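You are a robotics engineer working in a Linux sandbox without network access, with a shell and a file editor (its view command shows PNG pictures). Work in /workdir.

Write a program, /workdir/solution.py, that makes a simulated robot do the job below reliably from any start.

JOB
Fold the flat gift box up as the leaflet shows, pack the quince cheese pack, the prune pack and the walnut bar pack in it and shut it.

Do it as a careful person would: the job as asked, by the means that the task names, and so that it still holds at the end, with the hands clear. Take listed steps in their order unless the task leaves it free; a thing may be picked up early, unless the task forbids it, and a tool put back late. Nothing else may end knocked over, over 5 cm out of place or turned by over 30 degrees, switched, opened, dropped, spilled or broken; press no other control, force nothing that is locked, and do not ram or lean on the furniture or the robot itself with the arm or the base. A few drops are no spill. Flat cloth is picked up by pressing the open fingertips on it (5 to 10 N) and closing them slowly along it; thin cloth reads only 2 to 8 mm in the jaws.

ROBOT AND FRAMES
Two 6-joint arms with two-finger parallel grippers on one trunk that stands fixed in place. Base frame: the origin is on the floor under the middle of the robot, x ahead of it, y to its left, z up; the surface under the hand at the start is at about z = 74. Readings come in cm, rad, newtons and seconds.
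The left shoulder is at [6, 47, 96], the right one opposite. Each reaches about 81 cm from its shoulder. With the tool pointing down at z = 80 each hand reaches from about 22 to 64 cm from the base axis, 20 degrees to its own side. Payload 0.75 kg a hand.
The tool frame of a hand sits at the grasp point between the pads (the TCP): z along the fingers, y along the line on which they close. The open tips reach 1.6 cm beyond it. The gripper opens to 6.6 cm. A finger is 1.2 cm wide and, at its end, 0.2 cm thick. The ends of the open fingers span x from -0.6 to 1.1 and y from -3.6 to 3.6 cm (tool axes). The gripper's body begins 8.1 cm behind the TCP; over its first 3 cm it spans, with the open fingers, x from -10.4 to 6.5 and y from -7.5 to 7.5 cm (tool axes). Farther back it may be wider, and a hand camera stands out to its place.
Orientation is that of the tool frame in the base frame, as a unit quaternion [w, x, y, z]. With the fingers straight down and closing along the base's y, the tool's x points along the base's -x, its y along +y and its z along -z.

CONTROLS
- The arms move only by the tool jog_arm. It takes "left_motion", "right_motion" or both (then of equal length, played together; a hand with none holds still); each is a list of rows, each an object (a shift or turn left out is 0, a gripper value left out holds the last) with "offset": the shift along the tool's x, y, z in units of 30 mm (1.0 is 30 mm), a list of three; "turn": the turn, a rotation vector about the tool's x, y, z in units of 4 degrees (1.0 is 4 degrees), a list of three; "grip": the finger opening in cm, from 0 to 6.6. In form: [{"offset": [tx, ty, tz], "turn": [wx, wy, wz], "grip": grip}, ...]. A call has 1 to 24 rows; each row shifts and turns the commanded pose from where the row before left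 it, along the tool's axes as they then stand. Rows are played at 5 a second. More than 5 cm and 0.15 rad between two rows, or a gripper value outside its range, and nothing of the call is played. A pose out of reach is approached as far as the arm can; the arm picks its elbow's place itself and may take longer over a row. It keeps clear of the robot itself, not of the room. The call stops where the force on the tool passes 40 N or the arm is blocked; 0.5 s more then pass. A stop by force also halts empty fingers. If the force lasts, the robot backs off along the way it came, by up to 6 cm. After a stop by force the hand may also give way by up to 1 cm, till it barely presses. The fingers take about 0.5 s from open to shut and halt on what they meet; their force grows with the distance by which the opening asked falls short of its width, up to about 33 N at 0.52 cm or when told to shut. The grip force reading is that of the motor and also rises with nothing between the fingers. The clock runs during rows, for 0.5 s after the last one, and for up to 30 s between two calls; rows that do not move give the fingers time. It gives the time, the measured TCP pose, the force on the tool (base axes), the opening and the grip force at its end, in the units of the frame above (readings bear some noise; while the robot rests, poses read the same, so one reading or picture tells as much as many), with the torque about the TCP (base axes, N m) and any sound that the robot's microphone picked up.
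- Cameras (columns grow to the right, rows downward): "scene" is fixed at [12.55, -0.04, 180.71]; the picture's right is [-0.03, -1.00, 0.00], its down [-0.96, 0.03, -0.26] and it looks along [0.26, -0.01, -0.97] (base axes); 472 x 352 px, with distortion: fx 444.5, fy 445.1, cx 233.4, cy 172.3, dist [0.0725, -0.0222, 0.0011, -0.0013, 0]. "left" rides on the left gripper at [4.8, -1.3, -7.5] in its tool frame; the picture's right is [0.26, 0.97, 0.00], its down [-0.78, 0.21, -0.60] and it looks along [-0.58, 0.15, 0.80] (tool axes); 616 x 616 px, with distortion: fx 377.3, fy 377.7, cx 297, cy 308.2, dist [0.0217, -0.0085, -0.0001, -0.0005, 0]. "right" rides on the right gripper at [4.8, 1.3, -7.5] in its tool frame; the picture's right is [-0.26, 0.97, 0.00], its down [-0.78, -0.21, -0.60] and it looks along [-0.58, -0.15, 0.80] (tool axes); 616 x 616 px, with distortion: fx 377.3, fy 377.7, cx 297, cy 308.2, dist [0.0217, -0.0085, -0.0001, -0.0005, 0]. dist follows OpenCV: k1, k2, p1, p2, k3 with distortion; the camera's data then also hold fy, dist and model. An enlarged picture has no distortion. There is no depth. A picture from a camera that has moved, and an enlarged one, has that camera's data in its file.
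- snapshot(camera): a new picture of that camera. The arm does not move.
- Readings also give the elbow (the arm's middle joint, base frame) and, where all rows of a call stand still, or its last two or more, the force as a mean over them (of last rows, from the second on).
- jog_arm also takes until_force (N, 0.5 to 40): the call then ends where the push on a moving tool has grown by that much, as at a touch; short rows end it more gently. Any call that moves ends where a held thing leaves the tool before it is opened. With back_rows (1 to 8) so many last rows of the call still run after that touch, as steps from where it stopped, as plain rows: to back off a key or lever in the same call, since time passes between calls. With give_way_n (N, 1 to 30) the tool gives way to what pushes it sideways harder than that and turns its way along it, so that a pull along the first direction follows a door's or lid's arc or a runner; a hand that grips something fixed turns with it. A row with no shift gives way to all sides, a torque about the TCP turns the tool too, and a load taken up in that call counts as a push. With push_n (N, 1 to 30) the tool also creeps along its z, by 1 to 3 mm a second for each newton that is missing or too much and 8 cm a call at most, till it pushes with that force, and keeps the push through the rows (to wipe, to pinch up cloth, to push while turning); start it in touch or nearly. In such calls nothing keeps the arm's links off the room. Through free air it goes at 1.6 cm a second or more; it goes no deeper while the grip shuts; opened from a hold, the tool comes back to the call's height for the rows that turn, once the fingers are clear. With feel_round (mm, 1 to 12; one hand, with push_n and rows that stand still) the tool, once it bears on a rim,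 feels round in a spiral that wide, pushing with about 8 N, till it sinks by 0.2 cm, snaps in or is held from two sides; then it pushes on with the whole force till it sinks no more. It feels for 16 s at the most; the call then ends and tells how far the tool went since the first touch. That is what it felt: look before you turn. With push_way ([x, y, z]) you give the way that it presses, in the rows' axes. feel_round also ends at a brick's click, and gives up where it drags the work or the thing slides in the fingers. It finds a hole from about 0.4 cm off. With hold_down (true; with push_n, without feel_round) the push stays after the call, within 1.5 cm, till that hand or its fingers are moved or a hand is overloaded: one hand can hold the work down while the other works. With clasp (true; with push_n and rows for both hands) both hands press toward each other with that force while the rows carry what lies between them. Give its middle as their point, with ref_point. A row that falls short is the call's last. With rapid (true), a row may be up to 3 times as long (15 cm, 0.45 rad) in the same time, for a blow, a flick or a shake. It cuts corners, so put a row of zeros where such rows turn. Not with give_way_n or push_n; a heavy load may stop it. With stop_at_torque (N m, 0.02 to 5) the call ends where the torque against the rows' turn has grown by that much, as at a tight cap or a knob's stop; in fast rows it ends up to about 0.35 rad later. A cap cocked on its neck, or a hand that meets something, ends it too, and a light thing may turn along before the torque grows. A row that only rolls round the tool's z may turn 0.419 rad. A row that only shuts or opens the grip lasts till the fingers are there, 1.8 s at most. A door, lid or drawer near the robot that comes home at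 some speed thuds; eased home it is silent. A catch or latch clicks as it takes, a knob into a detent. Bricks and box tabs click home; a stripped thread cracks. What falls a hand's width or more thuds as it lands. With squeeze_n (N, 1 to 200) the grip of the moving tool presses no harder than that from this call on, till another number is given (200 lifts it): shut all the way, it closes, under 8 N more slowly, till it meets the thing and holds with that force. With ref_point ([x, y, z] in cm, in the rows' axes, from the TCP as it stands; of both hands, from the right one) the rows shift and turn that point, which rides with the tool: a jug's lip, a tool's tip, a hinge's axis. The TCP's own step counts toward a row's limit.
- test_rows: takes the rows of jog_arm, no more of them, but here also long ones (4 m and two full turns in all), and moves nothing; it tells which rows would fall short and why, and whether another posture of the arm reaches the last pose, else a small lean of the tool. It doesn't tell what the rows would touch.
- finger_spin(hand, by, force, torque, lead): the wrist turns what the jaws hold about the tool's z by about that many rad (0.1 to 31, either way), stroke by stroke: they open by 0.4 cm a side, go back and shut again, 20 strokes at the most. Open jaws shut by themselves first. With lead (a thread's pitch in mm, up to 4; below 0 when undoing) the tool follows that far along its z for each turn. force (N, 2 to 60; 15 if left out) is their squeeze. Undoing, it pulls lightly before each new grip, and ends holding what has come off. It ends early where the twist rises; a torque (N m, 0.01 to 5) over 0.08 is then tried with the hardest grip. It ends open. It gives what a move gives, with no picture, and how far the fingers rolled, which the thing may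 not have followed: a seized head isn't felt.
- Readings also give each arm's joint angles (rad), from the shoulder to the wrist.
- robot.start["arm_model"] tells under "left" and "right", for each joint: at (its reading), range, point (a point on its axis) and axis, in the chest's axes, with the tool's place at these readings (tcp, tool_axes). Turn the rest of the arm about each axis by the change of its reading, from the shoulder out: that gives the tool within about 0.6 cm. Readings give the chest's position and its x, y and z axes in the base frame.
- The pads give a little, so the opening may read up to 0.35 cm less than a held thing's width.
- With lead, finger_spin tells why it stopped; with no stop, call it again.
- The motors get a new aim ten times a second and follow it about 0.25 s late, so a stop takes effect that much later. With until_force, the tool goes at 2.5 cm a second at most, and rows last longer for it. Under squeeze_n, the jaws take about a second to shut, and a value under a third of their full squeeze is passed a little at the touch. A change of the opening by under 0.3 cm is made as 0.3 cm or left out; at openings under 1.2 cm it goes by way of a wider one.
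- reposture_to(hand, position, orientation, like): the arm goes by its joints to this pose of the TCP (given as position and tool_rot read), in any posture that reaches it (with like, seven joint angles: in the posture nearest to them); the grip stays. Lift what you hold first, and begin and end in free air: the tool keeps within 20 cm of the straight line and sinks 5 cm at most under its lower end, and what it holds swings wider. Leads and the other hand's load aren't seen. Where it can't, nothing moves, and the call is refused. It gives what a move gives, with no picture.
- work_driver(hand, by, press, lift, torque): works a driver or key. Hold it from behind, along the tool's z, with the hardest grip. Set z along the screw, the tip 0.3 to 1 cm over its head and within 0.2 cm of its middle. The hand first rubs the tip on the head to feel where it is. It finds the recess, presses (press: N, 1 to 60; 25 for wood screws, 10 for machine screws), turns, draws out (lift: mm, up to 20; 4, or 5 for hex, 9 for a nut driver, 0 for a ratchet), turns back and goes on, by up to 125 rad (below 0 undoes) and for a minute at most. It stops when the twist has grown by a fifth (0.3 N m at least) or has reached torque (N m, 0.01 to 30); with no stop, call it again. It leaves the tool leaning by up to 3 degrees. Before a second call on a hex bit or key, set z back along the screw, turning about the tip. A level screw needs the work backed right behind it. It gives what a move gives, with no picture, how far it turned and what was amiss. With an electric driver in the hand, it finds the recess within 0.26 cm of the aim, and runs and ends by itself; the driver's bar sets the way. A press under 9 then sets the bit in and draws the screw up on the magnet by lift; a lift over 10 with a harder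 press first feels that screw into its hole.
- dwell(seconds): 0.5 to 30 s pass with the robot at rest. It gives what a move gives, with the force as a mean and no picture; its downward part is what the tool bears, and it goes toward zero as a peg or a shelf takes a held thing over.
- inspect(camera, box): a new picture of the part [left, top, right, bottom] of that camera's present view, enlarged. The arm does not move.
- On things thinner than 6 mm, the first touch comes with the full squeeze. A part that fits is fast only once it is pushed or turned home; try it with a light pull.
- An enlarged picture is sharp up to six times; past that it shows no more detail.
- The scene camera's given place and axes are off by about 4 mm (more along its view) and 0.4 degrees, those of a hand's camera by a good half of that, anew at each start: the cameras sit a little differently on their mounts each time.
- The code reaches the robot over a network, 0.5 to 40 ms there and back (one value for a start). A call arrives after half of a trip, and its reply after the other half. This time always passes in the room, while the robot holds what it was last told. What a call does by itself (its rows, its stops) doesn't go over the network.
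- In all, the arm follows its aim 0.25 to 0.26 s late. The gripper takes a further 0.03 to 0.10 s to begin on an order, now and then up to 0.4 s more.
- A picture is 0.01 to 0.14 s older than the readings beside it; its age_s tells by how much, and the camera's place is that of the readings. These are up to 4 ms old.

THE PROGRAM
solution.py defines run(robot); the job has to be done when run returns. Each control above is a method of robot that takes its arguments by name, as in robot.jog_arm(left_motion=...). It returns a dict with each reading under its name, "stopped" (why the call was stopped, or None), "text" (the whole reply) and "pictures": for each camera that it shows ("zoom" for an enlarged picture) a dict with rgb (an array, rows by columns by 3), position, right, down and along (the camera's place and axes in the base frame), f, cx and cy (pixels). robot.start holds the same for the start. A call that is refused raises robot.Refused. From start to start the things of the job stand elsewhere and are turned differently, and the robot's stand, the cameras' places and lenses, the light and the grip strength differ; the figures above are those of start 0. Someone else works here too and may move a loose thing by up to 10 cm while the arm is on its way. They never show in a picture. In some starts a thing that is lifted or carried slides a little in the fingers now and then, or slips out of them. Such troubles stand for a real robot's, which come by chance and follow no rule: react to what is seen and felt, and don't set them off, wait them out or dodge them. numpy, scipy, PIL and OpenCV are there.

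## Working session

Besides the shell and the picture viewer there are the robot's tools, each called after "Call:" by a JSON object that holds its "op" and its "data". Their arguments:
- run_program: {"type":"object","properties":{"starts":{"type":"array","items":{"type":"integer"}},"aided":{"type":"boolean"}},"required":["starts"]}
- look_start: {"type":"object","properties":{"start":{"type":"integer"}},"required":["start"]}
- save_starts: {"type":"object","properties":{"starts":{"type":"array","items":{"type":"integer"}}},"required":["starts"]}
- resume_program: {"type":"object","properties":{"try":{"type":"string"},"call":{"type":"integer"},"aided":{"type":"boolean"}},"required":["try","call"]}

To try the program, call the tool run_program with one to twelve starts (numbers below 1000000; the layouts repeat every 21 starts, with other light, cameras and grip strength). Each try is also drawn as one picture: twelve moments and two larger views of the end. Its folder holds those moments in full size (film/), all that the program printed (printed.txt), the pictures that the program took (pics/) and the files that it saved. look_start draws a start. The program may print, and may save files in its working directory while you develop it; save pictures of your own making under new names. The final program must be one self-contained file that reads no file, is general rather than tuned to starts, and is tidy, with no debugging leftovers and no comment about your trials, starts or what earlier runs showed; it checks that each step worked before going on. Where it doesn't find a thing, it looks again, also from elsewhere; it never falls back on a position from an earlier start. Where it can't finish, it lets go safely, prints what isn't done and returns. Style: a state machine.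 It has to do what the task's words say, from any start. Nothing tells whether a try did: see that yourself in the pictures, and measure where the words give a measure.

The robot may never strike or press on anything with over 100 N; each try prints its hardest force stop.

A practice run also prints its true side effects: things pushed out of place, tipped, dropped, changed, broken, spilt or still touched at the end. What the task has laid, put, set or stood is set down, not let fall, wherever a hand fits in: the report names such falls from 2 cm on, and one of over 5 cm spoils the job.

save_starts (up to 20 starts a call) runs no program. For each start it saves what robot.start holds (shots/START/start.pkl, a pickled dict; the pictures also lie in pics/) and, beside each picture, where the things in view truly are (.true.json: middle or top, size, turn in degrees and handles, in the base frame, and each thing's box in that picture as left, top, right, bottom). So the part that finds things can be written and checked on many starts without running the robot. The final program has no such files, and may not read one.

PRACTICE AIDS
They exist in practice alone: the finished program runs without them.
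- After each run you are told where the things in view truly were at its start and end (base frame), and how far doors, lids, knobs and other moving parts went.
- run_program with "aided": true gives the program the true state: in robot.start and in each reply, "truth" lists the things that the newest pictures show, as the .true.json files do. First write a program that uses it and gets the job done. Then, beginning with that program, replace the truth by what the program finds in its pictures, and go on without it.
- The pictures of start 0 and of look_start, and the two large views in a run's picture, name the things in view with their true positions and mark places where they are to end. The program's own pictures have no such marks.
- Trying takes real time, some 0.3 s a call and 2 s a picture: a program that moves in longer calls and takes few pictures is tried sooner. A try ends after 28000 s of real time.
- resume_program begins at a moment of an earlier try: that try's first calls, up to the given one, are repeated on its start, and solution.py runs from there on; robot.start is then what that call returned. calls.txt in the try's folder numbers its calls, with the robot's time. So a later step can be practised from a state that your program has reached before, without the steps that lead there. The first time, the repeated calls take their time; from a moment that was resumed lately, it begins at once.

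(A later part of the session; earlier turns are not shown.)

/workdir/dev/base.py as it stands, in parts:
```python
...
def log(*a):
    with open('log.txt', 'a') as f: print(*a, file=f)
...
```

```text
truly, at the end (base frame, cm): flat gift box middle [36.3, -1.6, 74.1], turned -1.0 degrees; quince cheese pack middle [26.4, -35.2, 75.1], turned -54.0 degrees; flat gift box inside top [36.3, -1.4, 74.3], turned -1.0 degrees; prune pack middle [46.2, -30.2, 75.1], turned -14.0 degrees; walnut bar pack middle [31.9, -27.2, 75.0], turned 180.0 degrees; flat gift box lid flap middle [36.9, 27.4, 85.2], turned to 66.7 degrees (shut 90.0, open 0.0); flat gift box left lid wing middle [28.7, 19.6, 80.7], turned to 93.4 degrees (shut 90.0, open 0.0); flat gift box lid middle [36.8, 20.2, 78.8], turned to 26.7 degrees (shut 90.0, open 0.0); flat gift box wall top middle [36.1, -10.4, 79.3], turned to 82.0 degrees (shut 90.0, open 0.0); flat gift box left front ear middle [30.3, -10.3, 76.8], turned to 89.6 degrees (shut 90.0, open 0.0); flat gift box front wall middle [36.1, -10.8, 76.7], turned to 89.5 degrees (shut 90.0, open 0.0); flat gift box inner wall middle [36.1, -10.0, 76.8], turned to 97.1 degrees (shut 90.0, open 0.0); flat gift box right lid wing middle [44.8, 19.3, 80.7], turned to 94.7 degrees (shut 90.0, open 0.0)
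truly, parts that move: flat gift box left side turns from 90 (shut) to 0 (open) degrees: 0 at the start, 0 to 142.2 on the way, 88.9 at the end; flat gift box left front ear turns from 90 (shut) to 0 (open) degrees: -0 at the start, -16.5 to 133.1 on the way, 89.6 at the end; flat gift box left back ear turns from 90 (shut) to 0 (open) degrees: 0 at the start, -16.5 to 130.9 on the way, 77.5 at the end; flat gift box front wall turns from 90 (shut) to 0 (open) degrees: -0 at the start, -0 to 91.3 on the way, 89.5 at the end; flat gift box wall top turns from 90 (shut) to 0 (open) degrees: -0 at the start, -0 to 96.3 on the way, 82 at the end; flat gift box inner wall turns from 90 (shut) to 0 (open) degrees: 0 at the start, -0.7 to 109.5 on the way, 97.1 at the end; flat gift box back wall turns from 90 (shut) to 0 (open) degrees: -0 at the start, -2.2 to 7.5 on the way, 3.3 at the end; flat gift box left lid wing turns from 90 (shut) to 0 (open) degrees: 0 at the start, 0 to 157 on the way, 93.4 at the end
Not done: the step "lid_up" and all after it, since the fold "back" has sprung back.

start 16: the program ran to its end; ended at 933 s after 448 calls; force stops 0; side effects: none; picture: runs/046_start16/film.png
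truly, at the start (base frame, cm): flat gift box middle [50.8, 21.3, 74.1], turned -9.0 degrees; quince cheese pack middle [40.8, -30.9, 75.1], turned -174.0 degrees; flat gift box inside top [50.8, 21.5, 74.3], turned -9.0 degrees; prune pack middle [41.0, -13.5, 75.1], turned 131.0 degrees; walnut bar pack middle [57.1, -10.8, 75.0], turned 104.0 degrees; flat gift box left front ear middle [37.9, 11.5, 74.1], turned to -0.0 degrees (shut 90.0, open 0.0); flat gift box left side middle [39.7, 23.1, 74.1], turned to 0.0 degrees (shut 90.0, open 0.0); flat gift box front wall middle [48.9, 9.7, 74.1], turned to -0.0 degrees (shut 90.0, open 0.0); flat gift box wall top middle [48.5, 6.9, 74.1], turned to -0.0 degrees (shut 90.0, open 0.0); flat gift box inner wall middle [48.0, 4.1, 74.1], turned to 0.0 degrees (shut 90.0, open 0.0); flat gift box left back ear middle [41.5, 34.6, 74.1], turned to 0.0 degrees (shut 90.0, open 0.0); flat gift box back wall middle [52.6, 32.9, 74.1], turned to -0.0 degrees (shut 90.0, open 0.0); flat gift box right front ear middle [60.0, 8.0, 74.1], turned to -0.0 degrees (shut 90.0, open 0.0); flat gift box right side middle [61.9, 19.6, 74.1], turned to 0.0 degrees (shut 90.0, open 0.0); flat gift box right back ear middle [63.7, 31.1, 74.1], turned to 0.0 degrees (shut 90.0, open 0.0); flat gift box left lid wing middle [44.3, 45.9, 74.1], turned to 0.0 degrees (shut 90.0, open 0.0)
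truly, at the end (base frame, cm): flat gift box middle [36.2, 6.1, 74.1], turned -2.0 degrees; quince cheese pack middle [40.8, -30.9, 75.1], turned -174.0 degrees; flat gift box inside top [36.2, 6.2, 74.3], turned -2.0 degrees; prune pack middle [50.5, -27.2, 75.1], turned 180.0 degrees; walnut bar pack middle [54.5, -36.7, 75.0], turned 104.0 degrees; flat gift box lid flap middle [37.0, 34.3, 88.9], turned to -1.0 degrees (shut 90.0, open 0.0); flat gift box left lid wing middle [26.6, 26.9, 81.8], turned to 0.4 degrees (shut 90.0, open 0.0); flat gift box lid middle [36.8, 26.4, 81.6], turned to 25.7 degrees (shut 90.0, open 0.0); flat gift box left back ear middle [30.6, 15.1, 76.8], turned to 87.8 degrees (shut 90.0, open 0.0); flat gift box right lid wing middle [47.0, 26.4, 81.8], turned to 0.3 degrees (shut 90.0, open 0.0); flat gift box left side middle [27.5, 6.3, 76.7], turned to 89.0 degrees (shut 90.0, open 0.0); flat gift box back wall middle [36.5, 17.7, 74.9], turned to 17.4 degrees (shut 90.0, open 0.0); flat gift box right back ear middle [42.3, 14.9, 76.8], turned to 87.0 degrees (shut 90.0, open 0.0); flat gift box wall top middle [36.0, -2.8, 79.3], turned to 79.7 degrees (shut 90.0, open 0.0); flat gift box right side middle [44.9, 5.8, 76.7], turned to 88.9 degrees (shut 90.0, open 0.0); flat gift box inner wall middle [36.0, -2.4, 76.9], turned to 99.3 degrees (shut 90.0, open 0.0)
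truly, parts that move: flat gift box left front ear turns from 90 (shut) to 0 (open) degrees: -0 at the start, -27.9 to 150.9 on the way, 89.6 at the end; flat gift box left side turns from 90 (shut) to 0 (open) degrees: 0 at the start, 0 to 146.8 on the way, 89 at the end; flat gift box front wall turns from 90 (shut) to 0 (open) degrees: -0 at the start, -0.1 to 90.5 on the way, 89.5 at the end; flat gift box wall top turns from 90 (shut) to 0 (open) degrees: -0 at the start, -1 to 88.1 on the way, 79.7 at the end; flat gift box inner wall turns from 90 (shut) to 0 (open) degrees: 0 at the start, 0 to 110 on the way, 99.3 at the end; flat gift box left back ear turns from 90 (shut) to 0 (open) degrees: 0 at the start, -27.9 to 150.1 on the way, 87.8 at the end; flat gift box back wall turns from 90 (shut) to 0 (open) degrees: -0 at the start, -2.2 to 17.4 on the way, 17.4 at the end; flat gift box right front ear turns from 90 (shut) to 0 (open) degrees: -0 at the start, -9.5 to 150.1 on the way, 89.6 at the end
Not done: the step "back_up" and all after it, since the fold "back" has sprung back.

start 18: the program ran to its end; ended at 1130 s after 529 calls; force stops 1, the hardest at 40 N; side effects: none; picture: runs/046_start18/film.png
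truly, at the start (base frame, cm): flat gift box middle [36.9, 8.2, 74.1], turned 2.0 degrees; quince cheese pack middle [35.8, -31.6, 75.1], turned -73.0 degrees; flat gift box inside top [36.9, 8.4, 74.3], turned 2.0 degrees; prune pack middle [28.4, -18.6, 75.1], turned -156.0 degrees; walnut bar pack middle [44.8, -29.8, 75.0], turned -92.0 degrees; flat gift box left side middle [25.7, 7.8, 74.1], turned to 0.0 degrees (shut 90.0, open 0.0); flat gift box left front ear middle [26.1, -3.9, 74.1], turned to -0.0 degrees (shut 90.0, open 0.0); flat gift box front wall middle [37.3, -3.5, 74.1], turned to -0.0 degrees (shut 90.0, open 0.0); flat gift box wall top middle [37.4, -6.4, 74.1], turned to -0.0 degrees (shut 90.0, open 0.0); flat gift box left back ear middle [25.3, 19.5, 74.1], turned to 0.0 degrees (shut 90.0, open 0.0); flat gift box inner wall middle [37.5, -9.2, 74.1], turned to 0.0 degrees (shut 90.0, open 0.0); flat gift box back wall middle [36.5, 19.9, 74.1], turned to -0.0 degrees (shut 90.0, open 0.0); flat gift box right side middle [48.1, 8.6, 74.1], turned to 0.0 degrees (shut 90.0, open 0.0); flat gift box right front ear middle [48.5, -3.2, 74.1], turned to -0.0 degrees (shut 90.0, open 0.0); flat gift box right back ear middle [47.7, 20.3, 74.1], turned to 0.0 degrees (shut 90.0, open 0.0); flat gift box left lid wing middle [25.9, 31.1, 74.1], turned to 0.0 degrees (shut 90.0, open 0.0)
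truly, at the end (base frame, cm): flat gift box middle [37.6, -4.4, 74.1], turned -4.0 degrees; quince cheese pack middle [40.9, -1.0, 75.4], turned -93.0 degrees; prune pack middle [29.6, -39.1, 75.1], turned -157.0 degrees; walnut bar pack middle [44.8, -29.8, 75.0], turned -92.0 degrees; flat gift box wall top middle [37.1, -13.3, 79.3], turned to 84.8 degrees (shut 90.0, open 0.0); flat gift box left front ear middle [31.3, -12.9, 76.8], turned to 89.6 degrees (shut 90.0, open 0.0); flat gift box front wall middle [37.1, -13.6, 76.7], turned to 89.5 degrees (shut 90.0, open 0.0); flat gift box inner wall middle [37.1, -12.9, 76.8], turned to 94.4 degrees (shut 90.0, open 0.0); flat gift box lid flap middle [38.9, 16.4, 94.0], turned to 68.0 degrees (shut 90.0, open 0.0); flat gift box right front ear middle [42.8, -13.6, 76.8], turned to 89.6 degrees (shut 90.0, open 0.0); flat gift box left lid wing middle [30.5, 12.0, 86.3], turned to 91.1 degrees (shut 90.0, open 0.0); flat gift box left side middle [29.0, -3.9, 76.7], turned to 89.0 degrees (shut 90.0, open 0.0)
truly, parts that move: flat gift box left side turns from 90 (shut) to 0 (open) degrees: 0 at the start, 0 to 141.8 on the way, 89 at the end; flat gift box left front ear turns from 90 (shut) to 0 (open) degrees: -0 at the start, -15 to 149.5 on the way, 89.6 at the end; flat gift box front wall turns from 90 (shut) to 0 (open) degrees: -0 at the start, -0.1 to 90.7 on the way, 89.5 at the end; flat gift box wall top turns from 90 (shut) to 0 (open) degrees: -0 at the start, -0 to 96.9 on the way, 84.8 at the end; flat gift box left back ear turns from 90 (shut) to 0 (open) degrees: 0 at the start, -15 to 150.3 on the way, 89.1 at the end; flat gift box inner wall turns from 90 (shut) to 0 (open) degrees: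 0 at the start, 0 to 109.1 on the way, 94.4 at the end; flat gift box back wall turns from 90 (shut) to 0 (open) degrees: -0 at the start, -2.1 to 90.5 on the way, 42.5 at the end; flat gift box right side turns from 90 (shut) to 0 (open) degrees: 0 at the start, 0 to 140 on the way, 89 at the end

start 6: the program ran to its end; ended at 981 s after 470 calls; force stops 0; side effects: none; picture: runs/046_start6/film.png
truly, at the start (base frame, cm): flat gift box middle [40.5, 8.1, 74.1], turned -19.0 degrees; quince cheese pack middle [38.3, -21.9, 75.1], turned 1.0 degrees; flat gift box inside top [40.5, 8.2, 74.3], turned -19.0 degrees; prune pack middle [40.8, -35.4, 75.1], turned 69.0 degrees; walnut bar pack middle [52.0, -18.3, 75.0], turned -28.0 degrees; flat gift box left side middle [29.9, 11.8, 74.1], turned to 0.0 degrees (shut 90.0, open 0.0); flat gift box front wall middle [36.6, -3.0, 74.1], turned to -0.0 degrees (shut 90.0, open 0.0); flat gift box left front ear middle [26.1, 0.6, 74.1], turned to -0.0 degrees (shut 90.0, open 0.0); flat gift box wall top middle [35.7, -5.7, 74.1], turned to -0.0 degrees (shut 90.0, open 0.0); flat gift box left back ear middle [33.7, 22.8, 74.1], turned to 0.0 degrees (shut 90.0, open 0.0); flat gift box back wall middle [44.3, 19.2, 74.1], turned to -0.0 degrees (shut 90.0, open 0.0); flat gift box inner wall middle [34.8, -8.4, 74.1], turned to 0.0 degrees (shut 90.0, open 0.0); flat gift box right side middle [51.1, 4.4, 74.1], turned to 0.0 degrees (shut 90.0, open 0.0); flat gift box right front ear middle [47.2, -6.7, 74.1], turned to -0.0 degrees (shut 90.0, open 0.0); flat gift box right back ear middle [54.9, 15.4, 74.1], turned to 0.0 degrees (shut 90.0, open 0.0); flat gift box lid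 middle [48.0, 29.7, 74.1], turned to 0.0 degrees (shut 90.0, open 0.0)
truly, at the end (base frame, cm): flat gift box middle [34.7, 3.8, 74.1], turned -5.0 degrees; quince cheese pack middle [33.7, -27.4, 75.1], turned 0.0 degrees; flat gift box inside top [34.7, 3.9, 74.3], turned -5.0 degrees; prune pack middle [40.8, -35.4, 75.1], turned 69.0 degrees; walnut bar pack middle [51.4, -29.6, 75.0], turned -27.0 degrees; flat gift box lid flap middle [36.8, 30.3, 90.2], turned to -0.7 degrees (shut 90.0, open 0.0); flat gift box left lid wing middle [26.1, 24.4, 82.3], turned to 0.2 degrees (shut 90.0, open 0.0); flat gift box lid middle [36.3, 23.4, 82.1], turned to 35.2 degrees (shut 90.0, open 0.0); flat gift box right lid wing middle [46.4, 22.8, 82.3], turned to 0.2 degrees (shut 90.0, open 0.0); flat gift box left back ear middle [29.5, 13.8, 76.8], turned to 75.1 degrees (shut 90.0, open 0.0); flat gift box back wall middle [35.6, 15.4, 74.8], turned to 14.6 degrees (shut 90.0, open 0.0); flat gift box right back ear middle [41.4, 12.2, 76.9], turned to 88.2 degrees (shut 90.0, open 0.0); flat gift box wall top middle [33.7, -8.4, 78.5], turned to 50.2 degrees (shut 90.0, open 0.0); flat gift box inner wall middle [33.9, -5.8, 79.4], turned to 64.5 degrees (shut 90.0, open 0.0); flat gift box front wall middle [33.9, -6.9, 76.2], turned to 52.6 degrees (shut 90.0, open 0.0); flat gift box left front ear middle [28.2, -4.8, 76.8], turned to 86.0 degrees (shut 90.0, open 0.0)
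truly, parts that move: flat gift box left side turns from 90 (shut) to 0 (open) degrees: 0 at the start, 0 to 146.5 on the way, 87.7 at the end; flat gift box front wall turns from 90 (shut) to 0 (open) degrees: -0 at the start, -0.1 to 90.5 on the way, 52.6 at the end; flat gift box left front ear turns from 90 (shut) to 0 (open) degrees: -0 at the start, -27.9 to 145 on the way, 86 at the end; flat gift box wall top turns from 90 (shut) to 0 (open) degrees: -0 at the start, -0.8 to 96 on the way, 50.2 at the end; flat gift box left back ear turns from 90 (shut) to 0 (open) degrees: 0 at the start, -27.9 to 127.6 on the way, 75.1 at the end; flat gift box back wall turns from 90 (shut) to 0 (open) degrees: -0 at the start, -2.1 to 14.6 on the way, 14.6 at the end; flat gift box inner wall turns from 90 (shut) to 0 (open) degrees: 0 at the start, 0 to 112.8 on the way, 64.5 at the end; flat gift box right side turns from 90 (shut) to 0 (open) degrees: 0 at the start, 0 to 139.4 on the way, 87.6 at the end
Not done: the step "back_up" and all after it, since the fold "back" has sprung back.

start 8: the program ran to its end; ended at 941 s after 476 calls; force stops 1, the hardest at 40 N; side effects: sweet box inner is still touched; picture: runs/046_start8/film.png
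truly, at the start (base frame, cm): flat gift box middle [41.7, 14.9, 74.1], turned 19.0 degrees; quince cheese pack middle [51.5, -31.0, 75.1], turned -104.0 degrees; flat gift box inside top [41.7, 15.0, 74.3], turned 19.0 degrees; prune pack middle [39.8, -31.9, 75.1], turned -149.0 degrees; walnut bar pack middle [44.9, -17.0, 75.0], turned 144.0 degrees; flat gift box left side middle [31.1, 11.3, 74.1], turned to 0.0 degrees (shut 90.0, open 0.0); flat gift box left front ear middle [34.9, 0.2, 74.1], turned to -0.0 degrees (shut 90.0, open 0.0); flat gift box front wall middle [45.5, 3.8, 74.1], turned to -0.0 degrees (shut 90.0, open 0.0); flat gift box left back ear middle [27.4, 22.3, 74.1], turned to 0.0 degrees (shut 90.0, open 0.0); flat gift box wall top middle [46.4, 1.0, 74.1], turned to -0.0 degrees (shut 90.0, open 0.0); flat gift box back wall middle [38.0, 26.0, 74.1], turned to -0.0 degrees (shut 90.0, open 0.0); flat gift box inner wall middle [47.3, -1.7, 74.1], turned to 0.0 degrees (shut 90.0, open 0.0); flat gift box right side middle [52.4, 18.5, 74.1], turned to 0.0 degrees (shut 90.0, open 0.0); flat gift box right front ear middle [56.1, 7.3, 74.1], turned to -0.0 degrees (shut 90.0, open 0.0); flat gift box right back ear middle [48.6, 29.5, 74.1], turned to 0.0 degrees (shut 90.0, open 0.0); flat gift box left lid wing middle [24.6, 33.6, 74.1], turned to 0.0 degrees (shut 90.0, open 0.0)
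truly, at the end (base frame, cm): flat gift box middle [36.9, 12.0, 74.1], turned 0.0 degrees; quince cheese pack middle [51.5, -31.0, 75.1], turned -104.0 degrees; flat gift box inside top [36.9, 12.1, 74.3], turned 0.0 degrees; prune pack middle [39.8, -31.9, 75.1], turned -149.0 degrees; walnut bar pack middle [28.9, -28.6, 75.0], turned 146.0 degrees; flat gift box inner wall middle [36.9, -0.3, 81.7], turned to 10.2 degrees (shut 90.0, open 0.0); flat gift box wall top middle [36.9, 0.0, 78.8], turned to 14.5 degrees (shut 90.0, open 0.0); flat gift box front wall middle [36.9, 1.5, 76.3], turned to 58.7 degrees (shut 90.0, open 0.0); flat gift box right front ear middle [43.0, 3.1, 77.1], turned to 89.1 degrees (shut 90.0, open 0.0); flat gift box left front ear middle [30.5, 2.7, 77.3], turned to 80.6 degrees (shut 90.0, open 0.0); flat gift box left back ear middle [30.5, 21.5, 77.2], turned to 76.0 degrees (shut 90.0, open 0.0); flat gift box left side middle [27.8, 12.0, 76.7], turned to 77.8 degrees (shut 90.0, open 0.0); flat gift box right back ear middle [43.2, 21.3, 77.0], turned to 79.3 degrees (shut 90.0, open 0.0); flat gift box right side middle [45.9, 11.9, 76.7], turned to 82.4 degrees (shut 90.0, open 0.0); flat gift box back wall middle [37.0, 23.7, 74.1], turned to -0.0 degrees (shut 90.0, open 0.0); flat gift box lid middle [37.0, 34.9, 74.1], turned to 0.0 degrees (shut 90.0, open 0.0)
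truly, parts that move: flat gift box left side turns from 90 (shut) to 0 (open) degrees: 0 at the start, 0 to 143.6 on the way, 77.8 at the end; flat gift box left front ear turns from 90 (shut) to 0 (open) degrees: -0 at the start, -20.6 to 132.8 on the way, 80.6 at the end; flat gift box front wall turns from 90 (shut) to 0 (open) degrees: -0 at the start, -0.1 to 92.3 on the way, 58.7 at the end; flat gift box left back ear turns from 90 (shut) to 0 (open) degrees: 0 at the start, -20.6 to 129.7 on the way, 76 at the end; flat gift box wall top turns from 90 (shut) to 0 (open) degrees: -0 at the start, -5.5 to 74.2 on the way, 14.5 at the end; flat gift box back wall turns from 90 (shut) to 0 (open) degrees: -0 at the start, -0.2 to 0.4 on the way, -0 at the end; flat gift box inner wall turns from 90 (shut) to 0 (open) degrees: 0 at the start, 0 to 35.1 on the way, 10.2 at the end; flat gift box right side turns from 90 (shut) to 0 (open) degrees: 0 at the start, 0 to 138.9 on the way, 82.4 at the end
Not done: the step "front_roll" and all after it, since the inner wall has not rolled in.

start 10: the program ran to its end; ended at 1350 s after 645 calls; force stops 0; side effects: none; picture: runs/046_start10/film.png
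truly, at the start (base frame, cm): flat gift box middle [43.8, -0.8, 74.1], turned 18.0 degrees; quince cheese pack middle [26.1, -21.6, 75.1], turned 92.0 degrees; flat gift box inside top [43.7, -0.6, 74.3], turned 18.0 degrees; prune pack middle [38.3, -33.3, 75.1], turned 83.0 degrees; walnut bar pack middle [52.8, -30.9, 75.0], turned -129.0 degrees; flat gift box left back ear middle [29.5, 6.9, 74.1], turned to 0.0 degrees (shut 90.0, open 0.0); flat gift box left side middle [33.1, -4.2, 74.1], turned to 0.0 degrees (shut 90.0, open 0.0); flat gift box left front ear middle [36.7, -15.4, 74.1], turned to -0.0 degrees (shut 90.0, open 0.0); flat gift box back wall middle [40.2, 10.4, 74.1], turned to -0.0 degrees (shut 90.0, open 0.0); flat gift box left lid wing middle [26.9, 18.2, 74.1], turned to 0.0 degrees (shut 90.0, open 0.0); flat gift box inner wall middle [49.1, -17.4, 74.1], turned to 0.0 degrees (shut 90.0, open 0.0); flat gift box wall top middle [48.2, -14.7, 74.1], turned to -0.0 degrees (shut 90.0, open 0.0); flat gift box lid middle [36.7, 21.0, 74.1], turned to 0.0 degrees (shut 90.0, open 0.0); flat gift box front wall middle [47.4, -12.0, 74.1], turned to -0.0 degrees (shut 90.0, open 0.0); flat gift box right back ear middle [50.8, 13.8, 74.1], turned to 0.0 degrees (shut 90.0, open 0.0); flat gift box right side middle [54.4, 2.7, 74.1], turned to 0.0 degrees (shut 90.0, open 0.0)
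truly, at the end (base frame, cm): flat gift box middle [36.8, -6.2, 74.1], turned 0.0 degrees; flat gift box wall top middle [36.7, -15.1, 79.3], turned to 83.1 degrees (shut 90.0, open 0.0); flat gift box front wall middle [36.7, -15.4, 76.7], turned to 89.5 degrees (shut 90.0, open 0.0); flat gift box inner wall middle [36.7, -14.7, 76.8], turned to 96.0 degrees (shut 90.0, open 0.0); flat gift box lid flap middle [36.7, -14.3, 77.0], turned to 87.1 degrees (shut 90.0, open 0.0)
truly, parts that move: flat gift box left back ear turns from 90 (shut) to 0 (open) degrees: 0 at the start, -19.2 to 150.7 on the way, 89.9 at the end; flat gift box left side turns from 90 (shut) to 0 (open) degrees: 0 at the start, 0 to 143.1 on the way, 89.3 at the end; flat gift box left front ear turns from 90 (shut) to 0 (open) degrees: -0 at the start, -19.3 to 149.5 on the way, 89.6 at the end; flat gift box back wall turns from 90 (shut) to 0 (open) degrees: -0 at the start, -2.1 to 90.5 on the way, 87.8 at the end; flat gift box left lid wing turns from 90 (shut) to 0 (open) degrees: 0 at the start, -0.3 to 149.5 on the way, 88.9 at the end; flat gift box inner wall turns from 90 (shut) to 0 (open) degrees: 0 at the start, 0 to 107.5 on the way, 96 at the end; flat gift box wall top turns from 90 (shut) to 0 (open) degrees: -0 at the start, -2.6 to 91.4 on the way, 83.1 at the end; flat gift box lid turns from 90 (shut) to 0 (open) degrees: 0 at the start, -4.7 to 92.7 on the way, 92.7 at the end
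The box is folded, packed and shut.

start 11: the program ran to its end; ended at 933 s after 471 calls; force stops 2, the hardest at 40 N; side effects: sweet box inner is still touched; picture: runs/046_start11/film.png
truly, at the start (base frame, cm): flat gift box middle [35.4, 10.3, 74.1], turned -28.0 degrees; quince cheese pack middle [26.6, -18.5, 75.1], turned -26.0 degrees; flat gift box inside top [35.5, 10.4, 74.3], turned -28.0 degrees; prune pack middle [56.6, -30.6, 75.1], turned 46.0 degrees; walnut bar pack middle [43.4, -16.1, 75.0], turned 82.0 degrees; flat gift box front wall middle [29.9, -0.1, 74.1], turned to -0.0 degrees (shut 90.0, open 0.0); flat gift box wall top middle [28.6, -2.6, 74.1], turned to -0.0 degrees (shut 90.0, open 0.0); flat gift box right side middle [45.3, 5.0, 74.1], turned to 0.0 degrees (shut 90.0, open 0.0); flat gift box right front ear middle [39.8, -5.3, 74.1], turned to -0.0 degrees (shut 90.0, open 0.0); flat gift box inner wall middle [27.2, -5.1, 74.1], turned to 0.0 degrees (shut 90.0, open 0.0); flat gift box left side middle [25.5, 15.6, 74.1], turned to -0.0 degrees (shut 90.0, open 0.0); flat gift box left front ear middle [20.0, 5.2, 74.1], turned to -0.0 degrees (shut 90.0, open 0.0); flat gift box back wall middle [41.0, 20.6, 74.1], turned to -0.0 degrees (shut 90.0, open 0.0); flat gift box right back ear middle [50.8, 15.3, 74.1], turned to 0.0 degrees (shut 90.0, open 0.0); flat gift box left back ear middle [31.0, 25.9, 74.1], turned to 0.0 degrees (shut 90.0, open 0.0); flat gift box lid middle [46.2, 30.5, 74.1], turned to 0.0 degrees (shut 90.0, open 0.0)
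truly, at the end (base frame, cm): flat gift box middle [36.0, 8.6, 74.2], turned 1.0 degrees; quince cheese pack middle [29.0, -29.3, 75.1], turned -25.0 degrees; flat gift box inside top [36.0, 8.8, 74.3], turned 1.0 degrees; prune pack middle [56.6, -30.6, 75.1], turned 46.0 degrees; walnut bar pack middle [42.4, -29.4, 75.0], turned 82.0 degrees; flat gift box inner wall middle [36.1, -3.7, 81.6], turned to 10.6 degrees (shut 90.0, open 0.0); flat gift box wall top middle [36.1, -3.3, 78.8], turned to 16.5 degrees (shut 90.0, open 0.0); flat gift box front wall middle [36.1, -1.9, 76.3], turned to 57.8 degrees (shut 90.0, open 0.0); flat gift box right front ear middle [42.2, -0.2, 77.1], turned to 89.3 degrees (shut 90.0, open 0.0); flat gift box left front ear middle [30.2, -0.4, 76.9], turned to 87.1 degrees (shut 90.0, open 0.0); flat gift box left back ear middle [29.9, 18.0, 76.9], turned to 76.5 degrees (shut 90.0, open 0.0); flat gift box left side middle [27.2, 8.5, 76.7], turned to 86.6 degrees (shut 90.0, open 0.0); flat gift box right back ear middle [42.1, 17.6, 77.1], turned to 88.7 degrees (shut 90.0, open 0.0); flat gift box back wall middle [35.9, 20.4, 74.1], turned to 0.0 degrees (shut 90.0, open 0.0); flat gift box right side middle [45.0, 8.7, 76.7], turned to 81.7 degrees (shut 90.0, open 0.0); flat gift box lid middle [35.8, 31.6, 74.1], turned to -0.0 degrees (shut 90.0, open 0.0)
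truly, parts that move: flat gift box front wall turns from 90 (shut) to 0 (open) degrees: -0 at the start, -0 to 91.3 on the way, 57.8 at the end; flat gift box wall top turns from 90 (shut) to 0 (open) degrees: -0 at the start, -7 to 86.6 on the way, 16.5 at the end; flat gift box right side turns from 90 (shut) to 0 (open) degrees: 0 at the start, 0 to 137.6 on the way, 81.7 at the end; flat gift box right front ear turns from 90 (shut) to 0 (open) degrees: -0 at the start, -6.2 to 150.8 on the way, 89.3 at the end; flat gift box inner wall turns from 90 (shut) to 0 (open) degrees: 0 at the start, 0 to 29.8 on the way, 10.6 at the end; flat gift box left side turns from 90 (shut) to 0 (open) degrees: -0 at the start, -0 to 146.6 on the way, 86.6 at the end; flat gift box left front ear turns from 90 (shut) to 0 (open) degrees: -0 at the start, -27.9 to 147 on the way, 87.1 at the end; flat gift box back wall turns from 90 (shut) to 0 (open) degrees: -0 at the start, -0 to 0.3 on the way, 0 at the end
Not done: the step "front_roll" and all after it, since the inner wall has not rolled in.
```

```bash
cd /workdir/dev; cat s; cat /tmp/show.sh; for k in 1 4 5 6 7 8 9 10 11 12 16 18; do echo "--- $k"; grep -h SETBACK ../runs/046_start$k/log.txt | cut -c1-110; done
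```

```text
#!/usr/bin/env python3
# s [run] : compact summary of all starts of a run
import sys,glob,re
pre=sys.argv[1] if len(sys.argv)>1 else sorted(glob.glob('/workdir/runs/*'))[-1].split('/')[-1][:3]
for d in sorted(glob.glob(f'/workdir/runs/{pre}*')):
    try: L=open(d+'/log.txt').read().split('\n')
    except OSError: print(d,'no log'); continue
    out=[]; last=None; wrong={}
    for i,l in enumerate(L):
        if l.startswith('=='):
            s=l.split()
            if s[1]!=last: out.append(f'{s[1]}{s[2][2:]}')
            last=s[1]
        elif l.startswith('SETBACK'): out.append('\n  !! '+l[8:130]+'\n    ')
        elif l.startswith('   place'): out.append('>')
        elif 'Error' in l or l.startswith('  File'): out.append('\n'+l)
        elif l.startswith('END'): out.append('\n  '+l)
        elif 'SOUND' in l and 'click' not in l: out.append('['+l.strip()[6:60]+']')
        elif 'SOUND' in l: out.append('click')
        m=re.search(r'WRONG \{(.*?)\}',l)
        if m and '?' not in m[1]:
            for w in m[1].split(', '):
                n,v=w.split(': '); a,b=map(float,v.split('/'))
                if abs(a-b)>9 and abs(a-b-wrong.get(n,0))>5: out.append(f'({n} {v})')
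                wrong[n]=a-b
    print(d.split('/')[-1],' '.join(out))
show () 
{ 
    cut -c1-170 /workdir/runs/045_start$1/log.txt | awk -v a=$2 -v b=$3 '{ if (match($0,/^\[[0-9]+\]/)) n=substr($0,2,RLENGTH-2)+0; else if (match($0,/n=[0-9]+/)) n=substr($0,RSTART+2,RLENGTH-2)+0; if (n>=a && n<=b) print }' | grep -v "^SETBACK.*stopped" | sed 's/the force on the tool passed its limit at/F/; s/(the readings.*//'
}
--- 1
SETBACK clear 31 the walnut pack is not between the fingers
SETBACK front_up 250 stopped in row 1 (right hand): the force on the tool passed its limit at 40 N (the readin
SETBACK front_up 277 the card is not between the fingers
SETBACK front_roll 356 the tabs have not clicked
SETBACK front_roll 376 stopped in row 5 (right hand): the force on the tool passed its limit at 40 N (the read
SETBACK front_roll 395 stopped in row 5 (right hand): the force on the tool passed its limit at 40 N (the read
SETBACK front_roll 415 stopped in row 5 (right hand): the force on the tool passed its limit at 40 N (the read
SETBACK front_roll 435 stopped in row 5 (right hand): the force on the tool passed its limit at 40 N (the read
--- 4
SETBACK sides 99 the fold "far" has sprung back
SETBACK sides 120 the fold "far" has sprung back
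SETBACK sides 140 the fold "far" has sprung back
SETBACK sides 160 the fold "far" has sprung back
SETBACK sides 188 the fold "far" has sprung back
--- 5
SETBACK back_up 297 the fold "back" has sprung back
SETBACK back_up 318 the fold "back" has sprung back
SETBACK back_up 341 the fold "back" has sprung back
SETBACK lid_up 477 the fold "back" has sprung back
SETBACK lid_up 498 the fold "back" has sprung back
SETBACK lid_up 519 the fold "back" has sprung back
SETBACK lid_up 538 the fold "back" has sprung back
SETBACK lid_up 557 the fold "back" has sprung back
--- 6
SETBACK sides 119 the fold "far" has sprung back
SETBACK back_up 385 the fold "back" has sprung back
SETBACK back_up 407 the fold "back" has sprung back
SETBACK back_up 429 the fold "back" has sprung back
SETBACK back_up 450 the fold "back" has sprung back
SETBACK back_up 470 the fold "back" has sprung back
--- 7
SETBACK front_up 261 the inner wall did not come up
SETBACK front_up 288 the card is not between the fingers
SETBACK front_up 316 the card is not between the fingers
SETBACK front_up 344 the card is not between the fingers
SETBACK front_up 372 the card is not between the fingers
--- 8
SETBACK front_up 305 the card is not between the fingers
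SETBACK front_roll 381 stopped in row 3 (right hand): the force on the tool passed its limit at 40 N (the read
SETBACK front_roll 404 the inner wall has not rolled in
SETBACK front_roll 426 the inner wall has not rolled in
SETBACK front_roll 450 the inner wall has not rolled in
SETBACK front_roll 473 the inner wall has not rolled in
--- 9
SETBACK sides 128 the fold "far" has sprung back
SETBACK sides 171 the fold "far" has sprung back
SETBACK sides 217 the fold "far" has sprung back
SETBACK sides 262 the fold "far" has sprung back
SETBACK sides 325 the fold "far" has sprung back
--- 10
SETBACK sides 86 the fold "near" has sprung back
--- 11
SETBACK sides 153 the fold "near" has sprung back
SETBACK front_up 284 the inner wall did not come up
SETBACK front_up 310 the card is not between the fingers
SETBACK front_roll 384 stopped in row 3 (right hand): the force on the tool passed its limit at 40 N (the read
SETBACK front_roll 403 stopped in row 3 (right hand): the force on the tool passed its limit at 40 N (the read
SETBACK front_roll 425 the inner wall has not rolled in
SETBACK front_roll 446 the inner wall has not rolled in
SETBACK front_roll 468 the inner wall has not rolled in
--- 12
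SETBACK front_roll 313 stopped in row 3 (right hand): the force on the tool passed its limit at 40 N (the read
SETBACK back_up 372 the fold "back" has sprung back
SETBACK lid_up 503 the fold "back" has sprung back
SETBACK lid_up 523 the fold "back" has sprung back
SETBACK lid_up 541 the fold "back" has sprung back
SETBACK lid_up 560 the fold "back" has sprung back
SETBACK lid_up 580 the fold "back" has sprung back
--- 16
SETBACK back_up 364 the fold "back" has sprung back
SETBACK back_up 384 the fold "back" has sprung back
SETBACK back_up 406 the fold "back" has sprung back
SETBACK back_up 426 the fold "back" has sprung back
SETBACK back_up 448 the fold "back" has sprung back
--- 18
SETBACK front_top 284 stopped in row 3 (right hand): the force on the tool passed its limit at 40 N (the readi
SETBACK pack 508 the quince pack is not between the fingers
```

```bash
cd /workdir/dev; cat > /tmp/show.sh <<'E'
show () 
{ 
    cut -c1-${W:-190} /workdir/runs/${R:-046}_start$1/log.txt | awk -v a=$2 -v b=$3 '{ if (match($0,/^\[[0-9]+\]/)) n=substr($0,2,RLENGTH-2)+0; else if (match($0,/n=[0-9]+/)) n=substr($0,RSTART+2,RLENGTH-2)+0; if (n>=a && n<=b) print }' | grep -v "^SETBACK.*stopped" | sed 's/the force on the tool passed its limit at/F/; s/(the readings.*//'
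}
E
. /tmp/show.sh; echo 5; show 5 250 365; echo 16; show 16 335 386
```

```text
5
[251] shut r:[-0.1,-12.7,3.9] e=[-0.1,-0.1,-0.1] F=[-7,-6,2] g=0.22 front=48 inner=13 top=5 
[252] top r:[0.0,-13.0,3.6] e=[0.0,0.4,0.5] F=[-5,-7,7] g=0.26 front=44 inner=18 top=28 
[253] top r:[0.0,-13.8,2.7] e=[0.0,0.1,0.7] F=[-6,-11,10] g=0.3 front=30 inner=26 top=70 
[256] look r* 0.67 31 d=[-0.1,-0.6,0.6] WRONG {near_be: 88/79, top: 44/41} front=37 inner=17 top=41 box=35.9,4.4,2
== front_roll n=256 t=542 real=1088
   choose right 0.9 (1,) [0.0, 5.0, 0.4, 0.4, -0.2, -0.9]
   place [35.0, 4.0, 0.0] 0.9
[260] bend r:[-0.1,-6.9,2.4] e=[-0.1,-0.7,-0.3] F=[-5,-6,6] g=4.4 front=88 inner=64 near_fe=90 near=89 far_fe=90 far=89 top=89 
[261] low r:[-0.1,-7.7,0.7] e=[-0.1,-0.1,0.1] F=[-7,-10,4] g=3.18 inner=65 top=88 
[263] squeeze 89.9/72.3/108.0 r:[-0.3,-9.1,1.2] e=[-0.3,-0.3,-0.6] F=[9,13,-4] g=0.81 back=1 front=90 inner=108 near=88 far=88 top=72 box=35.8,4.0,2 tilt 1
[264] pushed 6 89.7/78.9/101.4 5.9 r:[-0.3,-9.1,0.2] e=[-0.3,-0.3,-0.7] F=[1,4,9] g=0.93 back=0 inner=101 near=89 far=89 top=79 box=35.8,4.0,2
[266] squeeze 89.9/78.6/101.9 r:[-0.2,-9.1,1.5] e=[-0.2,-0.3,-0.3] F=[0,2,0] g=0.81 inner=102 
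  SOUND 267 click, click
[267] pushed 10 89.6/81.6/98.9 8.0 r:[-0.2,-9.1,0.1] e=[-0.2,-0.3,-0.8] F=[3,7,15] g=0.89 inner=99 far_be=88 top=82 
[268] rolled 89.5/80.9/98.2 r:[0.2,-9.3,7.3] e=[0.2,-0.5,-0.2] F=[0,0,-6] g=3.03 inner=98 top=81 box=35.8,4.1,2
[270] look r 0.77 109 d=[-0.2,-0.5,-0.3] WRONG {near_be: 88/79}  
[274] seat 90.4/85.2/94.0 r:[-0.2,-8.6,5.3] e=[-0.2,-0.1,-0.2] F=[2,1,18] g=6.59 inner=94 top=85 
[279] look s 0.83 389 d=[-0.2,-0.5,-0.3] WRONG {near_be: 88/79} top=86 
== back_up n=279 t=586 real=1174
   choose left 1.3 (15, -1) 
[281] look r* 0.58 61 d=[-0.2,-0.5,-0.3] WRONG {near_be: 88/79}  
[283] clamp r:[0.1,-8.7,1.8] e=[0.1,0.1,0.0] F=[-4,-7,4] g=0.81 inner=95 box=35.8,4.3,2
[284] tipped r:[-0.2,-9.6,1.8] e=[-0.2,-0.1,-0.0] F=[6,8,-2] g=0.81 back=-2 box=35.5,3.5,2 tilt 19
[286] look l* 0.17 29 d=[0.1,0.1,-0.3] WRONG {near_be: 88/79} lid=-1 box=35.5,3.5,2 tilt 20
[287] look s 0.90 405 d=[-0.3,0.1,-0.1] WRONG {near_be: 88/79}  
[289] shut l:[-0.2,30.9,13.0] e=[-0.2,-0.3,-0.3] F=[1,2,3] g=0.18  box=35.5,3.4,2 tilt 19
[290] level l:[-0.3,29.3,13.2] e=[-0.3,-0.1,-0.1] F=[5,3,-7] g=0.18 r:[0.1,-8.9,1.8] e=[-0.2,-0.0,0.0] F=[-6,-11,7] g=0.81 inner=94 lid=17 flap=-3 box=35.4,4.1,2 tilt 2
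[291] flap l:[-0.2,8.0,23.8] e=[-0.2,0.5,-0.9] F=[-6,15,-8] g=0.18 inner=93 lid=76 flap=-12 top=87 box=35.5,4.5,2 tilt 10
[297] look s 0.76 366 d=[-0.2,-0.5,0.3] WRONG {near_be: 88/79, top: 83/80, inner: 95/100, back: 20/13, lid: 22/29} back=13 inner=100 lid=29 flap=-1 top=80 box=35.4,4.3,2
SETBACK back_up 297 the fold "back" has sprung back
[301] look s 0.77 373 d=[-0.2,-0.4,-0.1] WRONG {near_be: 88/79, top: 83/80, inner: 95/100}  
== back_up n=301 t=632 real=1261
   choose left 1.3 (15, -1) 
[303] look r 0.64 67 d=[-0.2,-0.4,-0.1] WRONG {near_be: 88/79, top: 83/80, inner: 95/100}  
[305] clamp r:[0.1,-8.9,1.7] e=[0.1,-0.0,-0.1] F=[-3,-2,6] g=0.81 inner=101 box=35.5,4.4,2
[306] tipped r:[0.0,-9.6,1.7] e=[0.0,-0.1,-0.1] F=[5,7,-3] g=0.81  box=35.4,3.7,2 tilt 19
[308] look l 0.72 136 d=[-0.2,0.2,-0.0] WRONG {near_be: 88/79, top: 83/80, inner: 95/101}  
[310] shut l:[-0.1,21.4,25.6] e=[-0.1,-0.3,-0.1] F=[1,0,3] g=0.18  box=35.4,3.6,2 tilt 19
[311] level l:[-0.0,22.2,19.8] e=[-0.0,-0.1,-0.0] F=[1,1,3] g=0.18 r:[0.0,-9.0,1.7] e=[0.0,-0.1,-0.1] F=[-4,-8,5] g=0.81 inner=100 lid=42 flap=-2 box=35.4,4.3,2 tilt 2
[312] flap l:[-0.1,7.6,24.7] e=[-0.1,0.2,-0.4] F=[-7,12,0] g=0.18 inner=99 lid=54 flap=-9 top=81 box=35.3,4.5,2 tilt 7
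[318] look s 0.75 364 d=[-0.2,-0.5,-0.3] WRONG {near_be: 88/79, top: 83/77, inner: 95/102} back=18 inner=102 lid=26 flap=-1 top=77 box=35.3,4.4,2
SETBACK back_up 318 the fold "back" has sprung back
[322] look s 0.74 355 d=[-0.2,-0.5,-0.1] WRONG {near_be: 88/79, top: 83/77, inner: 96/102}  
== back_up n=322 t=677 real=1346
   choose left 1.3 (15, -1) 
[324] look r* 0.60 63 d=[-0.2,-0.5,-0.1] WRONG {near_be: 88/79, top: 83/77, inner: 96/102}  
[328] clamp r:[0.0,-8.8,1.6] e=[0.0,0.1,-0.2] F=[1,2,3] g=0.81 back=17 inner=103 top=78 
[329] tipped r:[-0.2,-9.6,1.6] e=[-0.2,-0.1,-0.2] F=[5,8,-5] g=0.81  box=35.0,3.6,2 tilt 19
[331] look l 0.66 125 d=[-0.0,0.3,-0.0] WRONG {near_be: 88/79, top: 83/78, inner: 96/103}  
[333] shut l:[-0.0,20.9,26.3] e=[-0.0,-0.1,-0.0] F=[2,-1,3] g=0.18  
[334] level l:[-0.0,21.6,20.2] e=[-0.0,-0.1,-0.2] F=[1,0,5] g=0.18 r:[-0.0,-9.0,1.6] e=[-0.1,-0.1,-0.2] F=[-5,-9,4] g=0.81 inner=102 lid=43 flap=-3 top=79 box=35.1,4.3,3 tilt 1
[335] flap l:[0.0,7.7,25.1] e=[0.0,0.3,-0.4] F=[-7,13,0] g=0.18 inner=101 lid=47 flap=-8 box=35.0,4.5,3 tilt 6
[341] look s 0.74 356 d=[-0.2,-0.5,-0.1] WRONG {near_be: 88/79, top: 83/76, inner: 96/102} inner=102 lid=26 flap=-1 top=76 box=35.0,4.4,2
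SETBACK back_up 341 the fold "back" has sprung back
[345] look s 0.76 367 d=[-0.2,-0.5,-0.0] WRONG {near_be: 88/79, top: 83/76, inner: 96/102}  
== back_up n=345 t=722 real=1421
   choose left 1.3 (15, -1) 
[347] look r 0.62 64 d=[-0.2,-0.5,0.0] WRONG {near_be: 88/79, top: 82/76, inner: 96/102}  
[349] clamp r:[0.0,-8.8,1.7] e=[0.0,0.0,-0.0] F=[-3,-2,6] g=0.81 inner=103 top=77 
[350] tipped r:[-0.1,-9.6,1.8] e=[-0.1,-0.1,-0.1] F=[6,9,-3] g=0.81  box=35.0,3.7,2 tilt 19
[352] look l 0.67 130 d=[-0.1,0.2,0.1] WRONG {near_be: 88/79, top: 82/77, inner: 96/103}  box=35.0,3.7,2 tilt 20
[354] shut l:[-0.1,21.0,26.2] e=[-0.1,-0.1,-0.1] F=[-1,0,3] g=0.18  box=35.0,3.6,2 tilt 19
[355] level l:[0.1,21.8,20.2] e=[0.1,0.0,-0.1] F=[1,0,3] g=0.18 r:[-0.1,-8.9,1.8] e=[0.0,-0.1,-0.0] F=[-4,-8,5] g=0.81 lid=41 flap=-2 top=78 box=35.0,4.4,2 tilt 2
[356] flap l:[-0.0,7.7,25.5] e=[-0.0,0.3,-0.4] F=[-5,12,-2] g=0.18 inner=101 lid=40 flap=-6 top=79 box=35.0,4.5,2 tilt 7
[362] look s 0.70 337 d=[-0.2,-0.5,0.4] WRONG {near_be: 88/80, top: 82/76, inner: 96/103, back: 33/20, lid: 8/22} back=20 inner=103 near_be=80 lid=22 flap=-1 top=76 box=34.9,4.5,2
== wings_in n=362 t=763 real=1496
   choose left 1.3 (-20, 1) 
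[364] look r 0.65 67 d=[-0.2,-0.5,0.3] WRONG {near_be: 88/80, top: 82/76, inner: 96/103, back: 33/20, lid: 9/22}  
16
[339] seat 90.1/85.3/93.9 r:[0.1,-8.6,5.4] e=[0.1,-0.1,-0.1] F=[-3,-4,18] g=6.55 inner=94 top=85 
[344] look s 0.77 403 d=[-0.4,0.0,-0.5] WRONG {far_be: 89/77}  
== back_up n=344 t=691 real=1298
   choose left 1.3 (15, -1) 
[346] look r 0.63 66 d=[-0.5,-0.0,-0.5] WRONG {far_be: 89/77}  
[350] clamp r:[0.1,-8.8,1.9] e=[0.1,0.1,0.1] F=[-1,-2,7] g=0.83 inner=95 top=86 box=36.8,5.1,-2
[351] tipped r:[0.1,-9.6,2.0] e=[0.1,-0.1,0.1] F=[6,10,-7] g=0.83 back=-2 box=36.8,4.5,-2 tilt 20
[354] look l* 0.65 112 d=[-0.6,0.5,-1.0] WRONG {far_be: 89/77} lid=-1 box=36.8,4.4,-2 tilt 20
[356] shut l:[0.3,30.7,13.4] e=[0.3,-0.5,0.3] F=[-6,-2,4] g=0.18 flap=-1 
[357] level l:[0.2,29.4,13.7] e=[0.2,-0.0,0.4] F=[6,4,-6] g=0.18 r:[0.3,-8.7,2.4] e=[0.1,0.1,0.6] F=[-6,-12,3] g=0.83 inner=94 lid=19 flap=-3 box=36.9,5.1,-2 tilt 2
[358] flap l:[0.2,8.5,24.8] e=[0.2,1.1,0.1] F=[-6,14,-10] g=0.18 inner=93 lid=79 flap=-12 top=87 box=36.8,5.8,-2 tilt 11
[364] look s 0.88 440 d=[-0.5,0.1,-0.5] WRONG {far_be: 89/84, top: 83/78, inner: 95/101} back=7 inner?=101 lid=31 flap=0 far_be=84 top=78 box=36.9,5.4,-2
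SETBACK back_up 364 the fold "back" has sprung back
[367] look s 0.89 444 d=[-0.5,0.2,-0.4] WRONG {far_be: 89/84, top: 83/78, inner: 95/101, back: 10/7, lid: 28/31}  
== back_up n=367 t=743 real=1387
   choose left 1.3 (15, -1) 
[369] look r 0.60 62 d=[-0.5,0.1,-0.5] WRONG {far_be: 89/84, top: 83/78, inner: 95/101, lid: 28/31}  
[371] clamp r:[0.0,-8.9,1.7] e=[0.0,-0.1,-0.1] F=[-2,-2,7] g=0.83 inner=102 box=36.9,5.5,-2
[372] tipped r:[0.0,-9.8,1.8] e=[0.0,-0.3,-0.1] F=[5,8,-1] g=0.83  box=36.8,4.7,-2 tilt 19
[374] look l 0.74 137 d=[-0.5,0.7,-0.4] WRONG {far_be: 89/84, top: 83/78, inner: 95/102}  
[376] shut l:[-0.1,22.7,24.7] e=[-0.1,-0.2,-0.2] F=[1,0,4] g=0.18  box=36.8,4.6,-2 tilt 19
[377] level l:[-0.0,22.7,19.5] e=[-0.0,0.1,-0.1] F=[1,2,2] g=0.18 r:[0.1,-9.0,1.7] e=[0.0,-0.2,-0.1] F=[-6,-12,5] g=0.83 lid=43 flap=-1 box=36.9,5.4,-2 tilt 1
[378] flap l:[-0.1,7.8,24.8] e=[-0.1,0.4,-0.4] F=[-7,12,-5] g=0.18 inner=99 lid=53 flap=-8 top=81 box=36.8,5.6,-2 tilt 6
[384] look s 0.91 448 d=[-0.5,0.0,-0.5] WRONG {top: 83/78, inner: 95/101} back=15 inner?=101 lid=28 flap=-1 far_be=86 top=78 box=36.7,5.6,-2
SETBACK back_up 384 the fold "back" has sprung back
```

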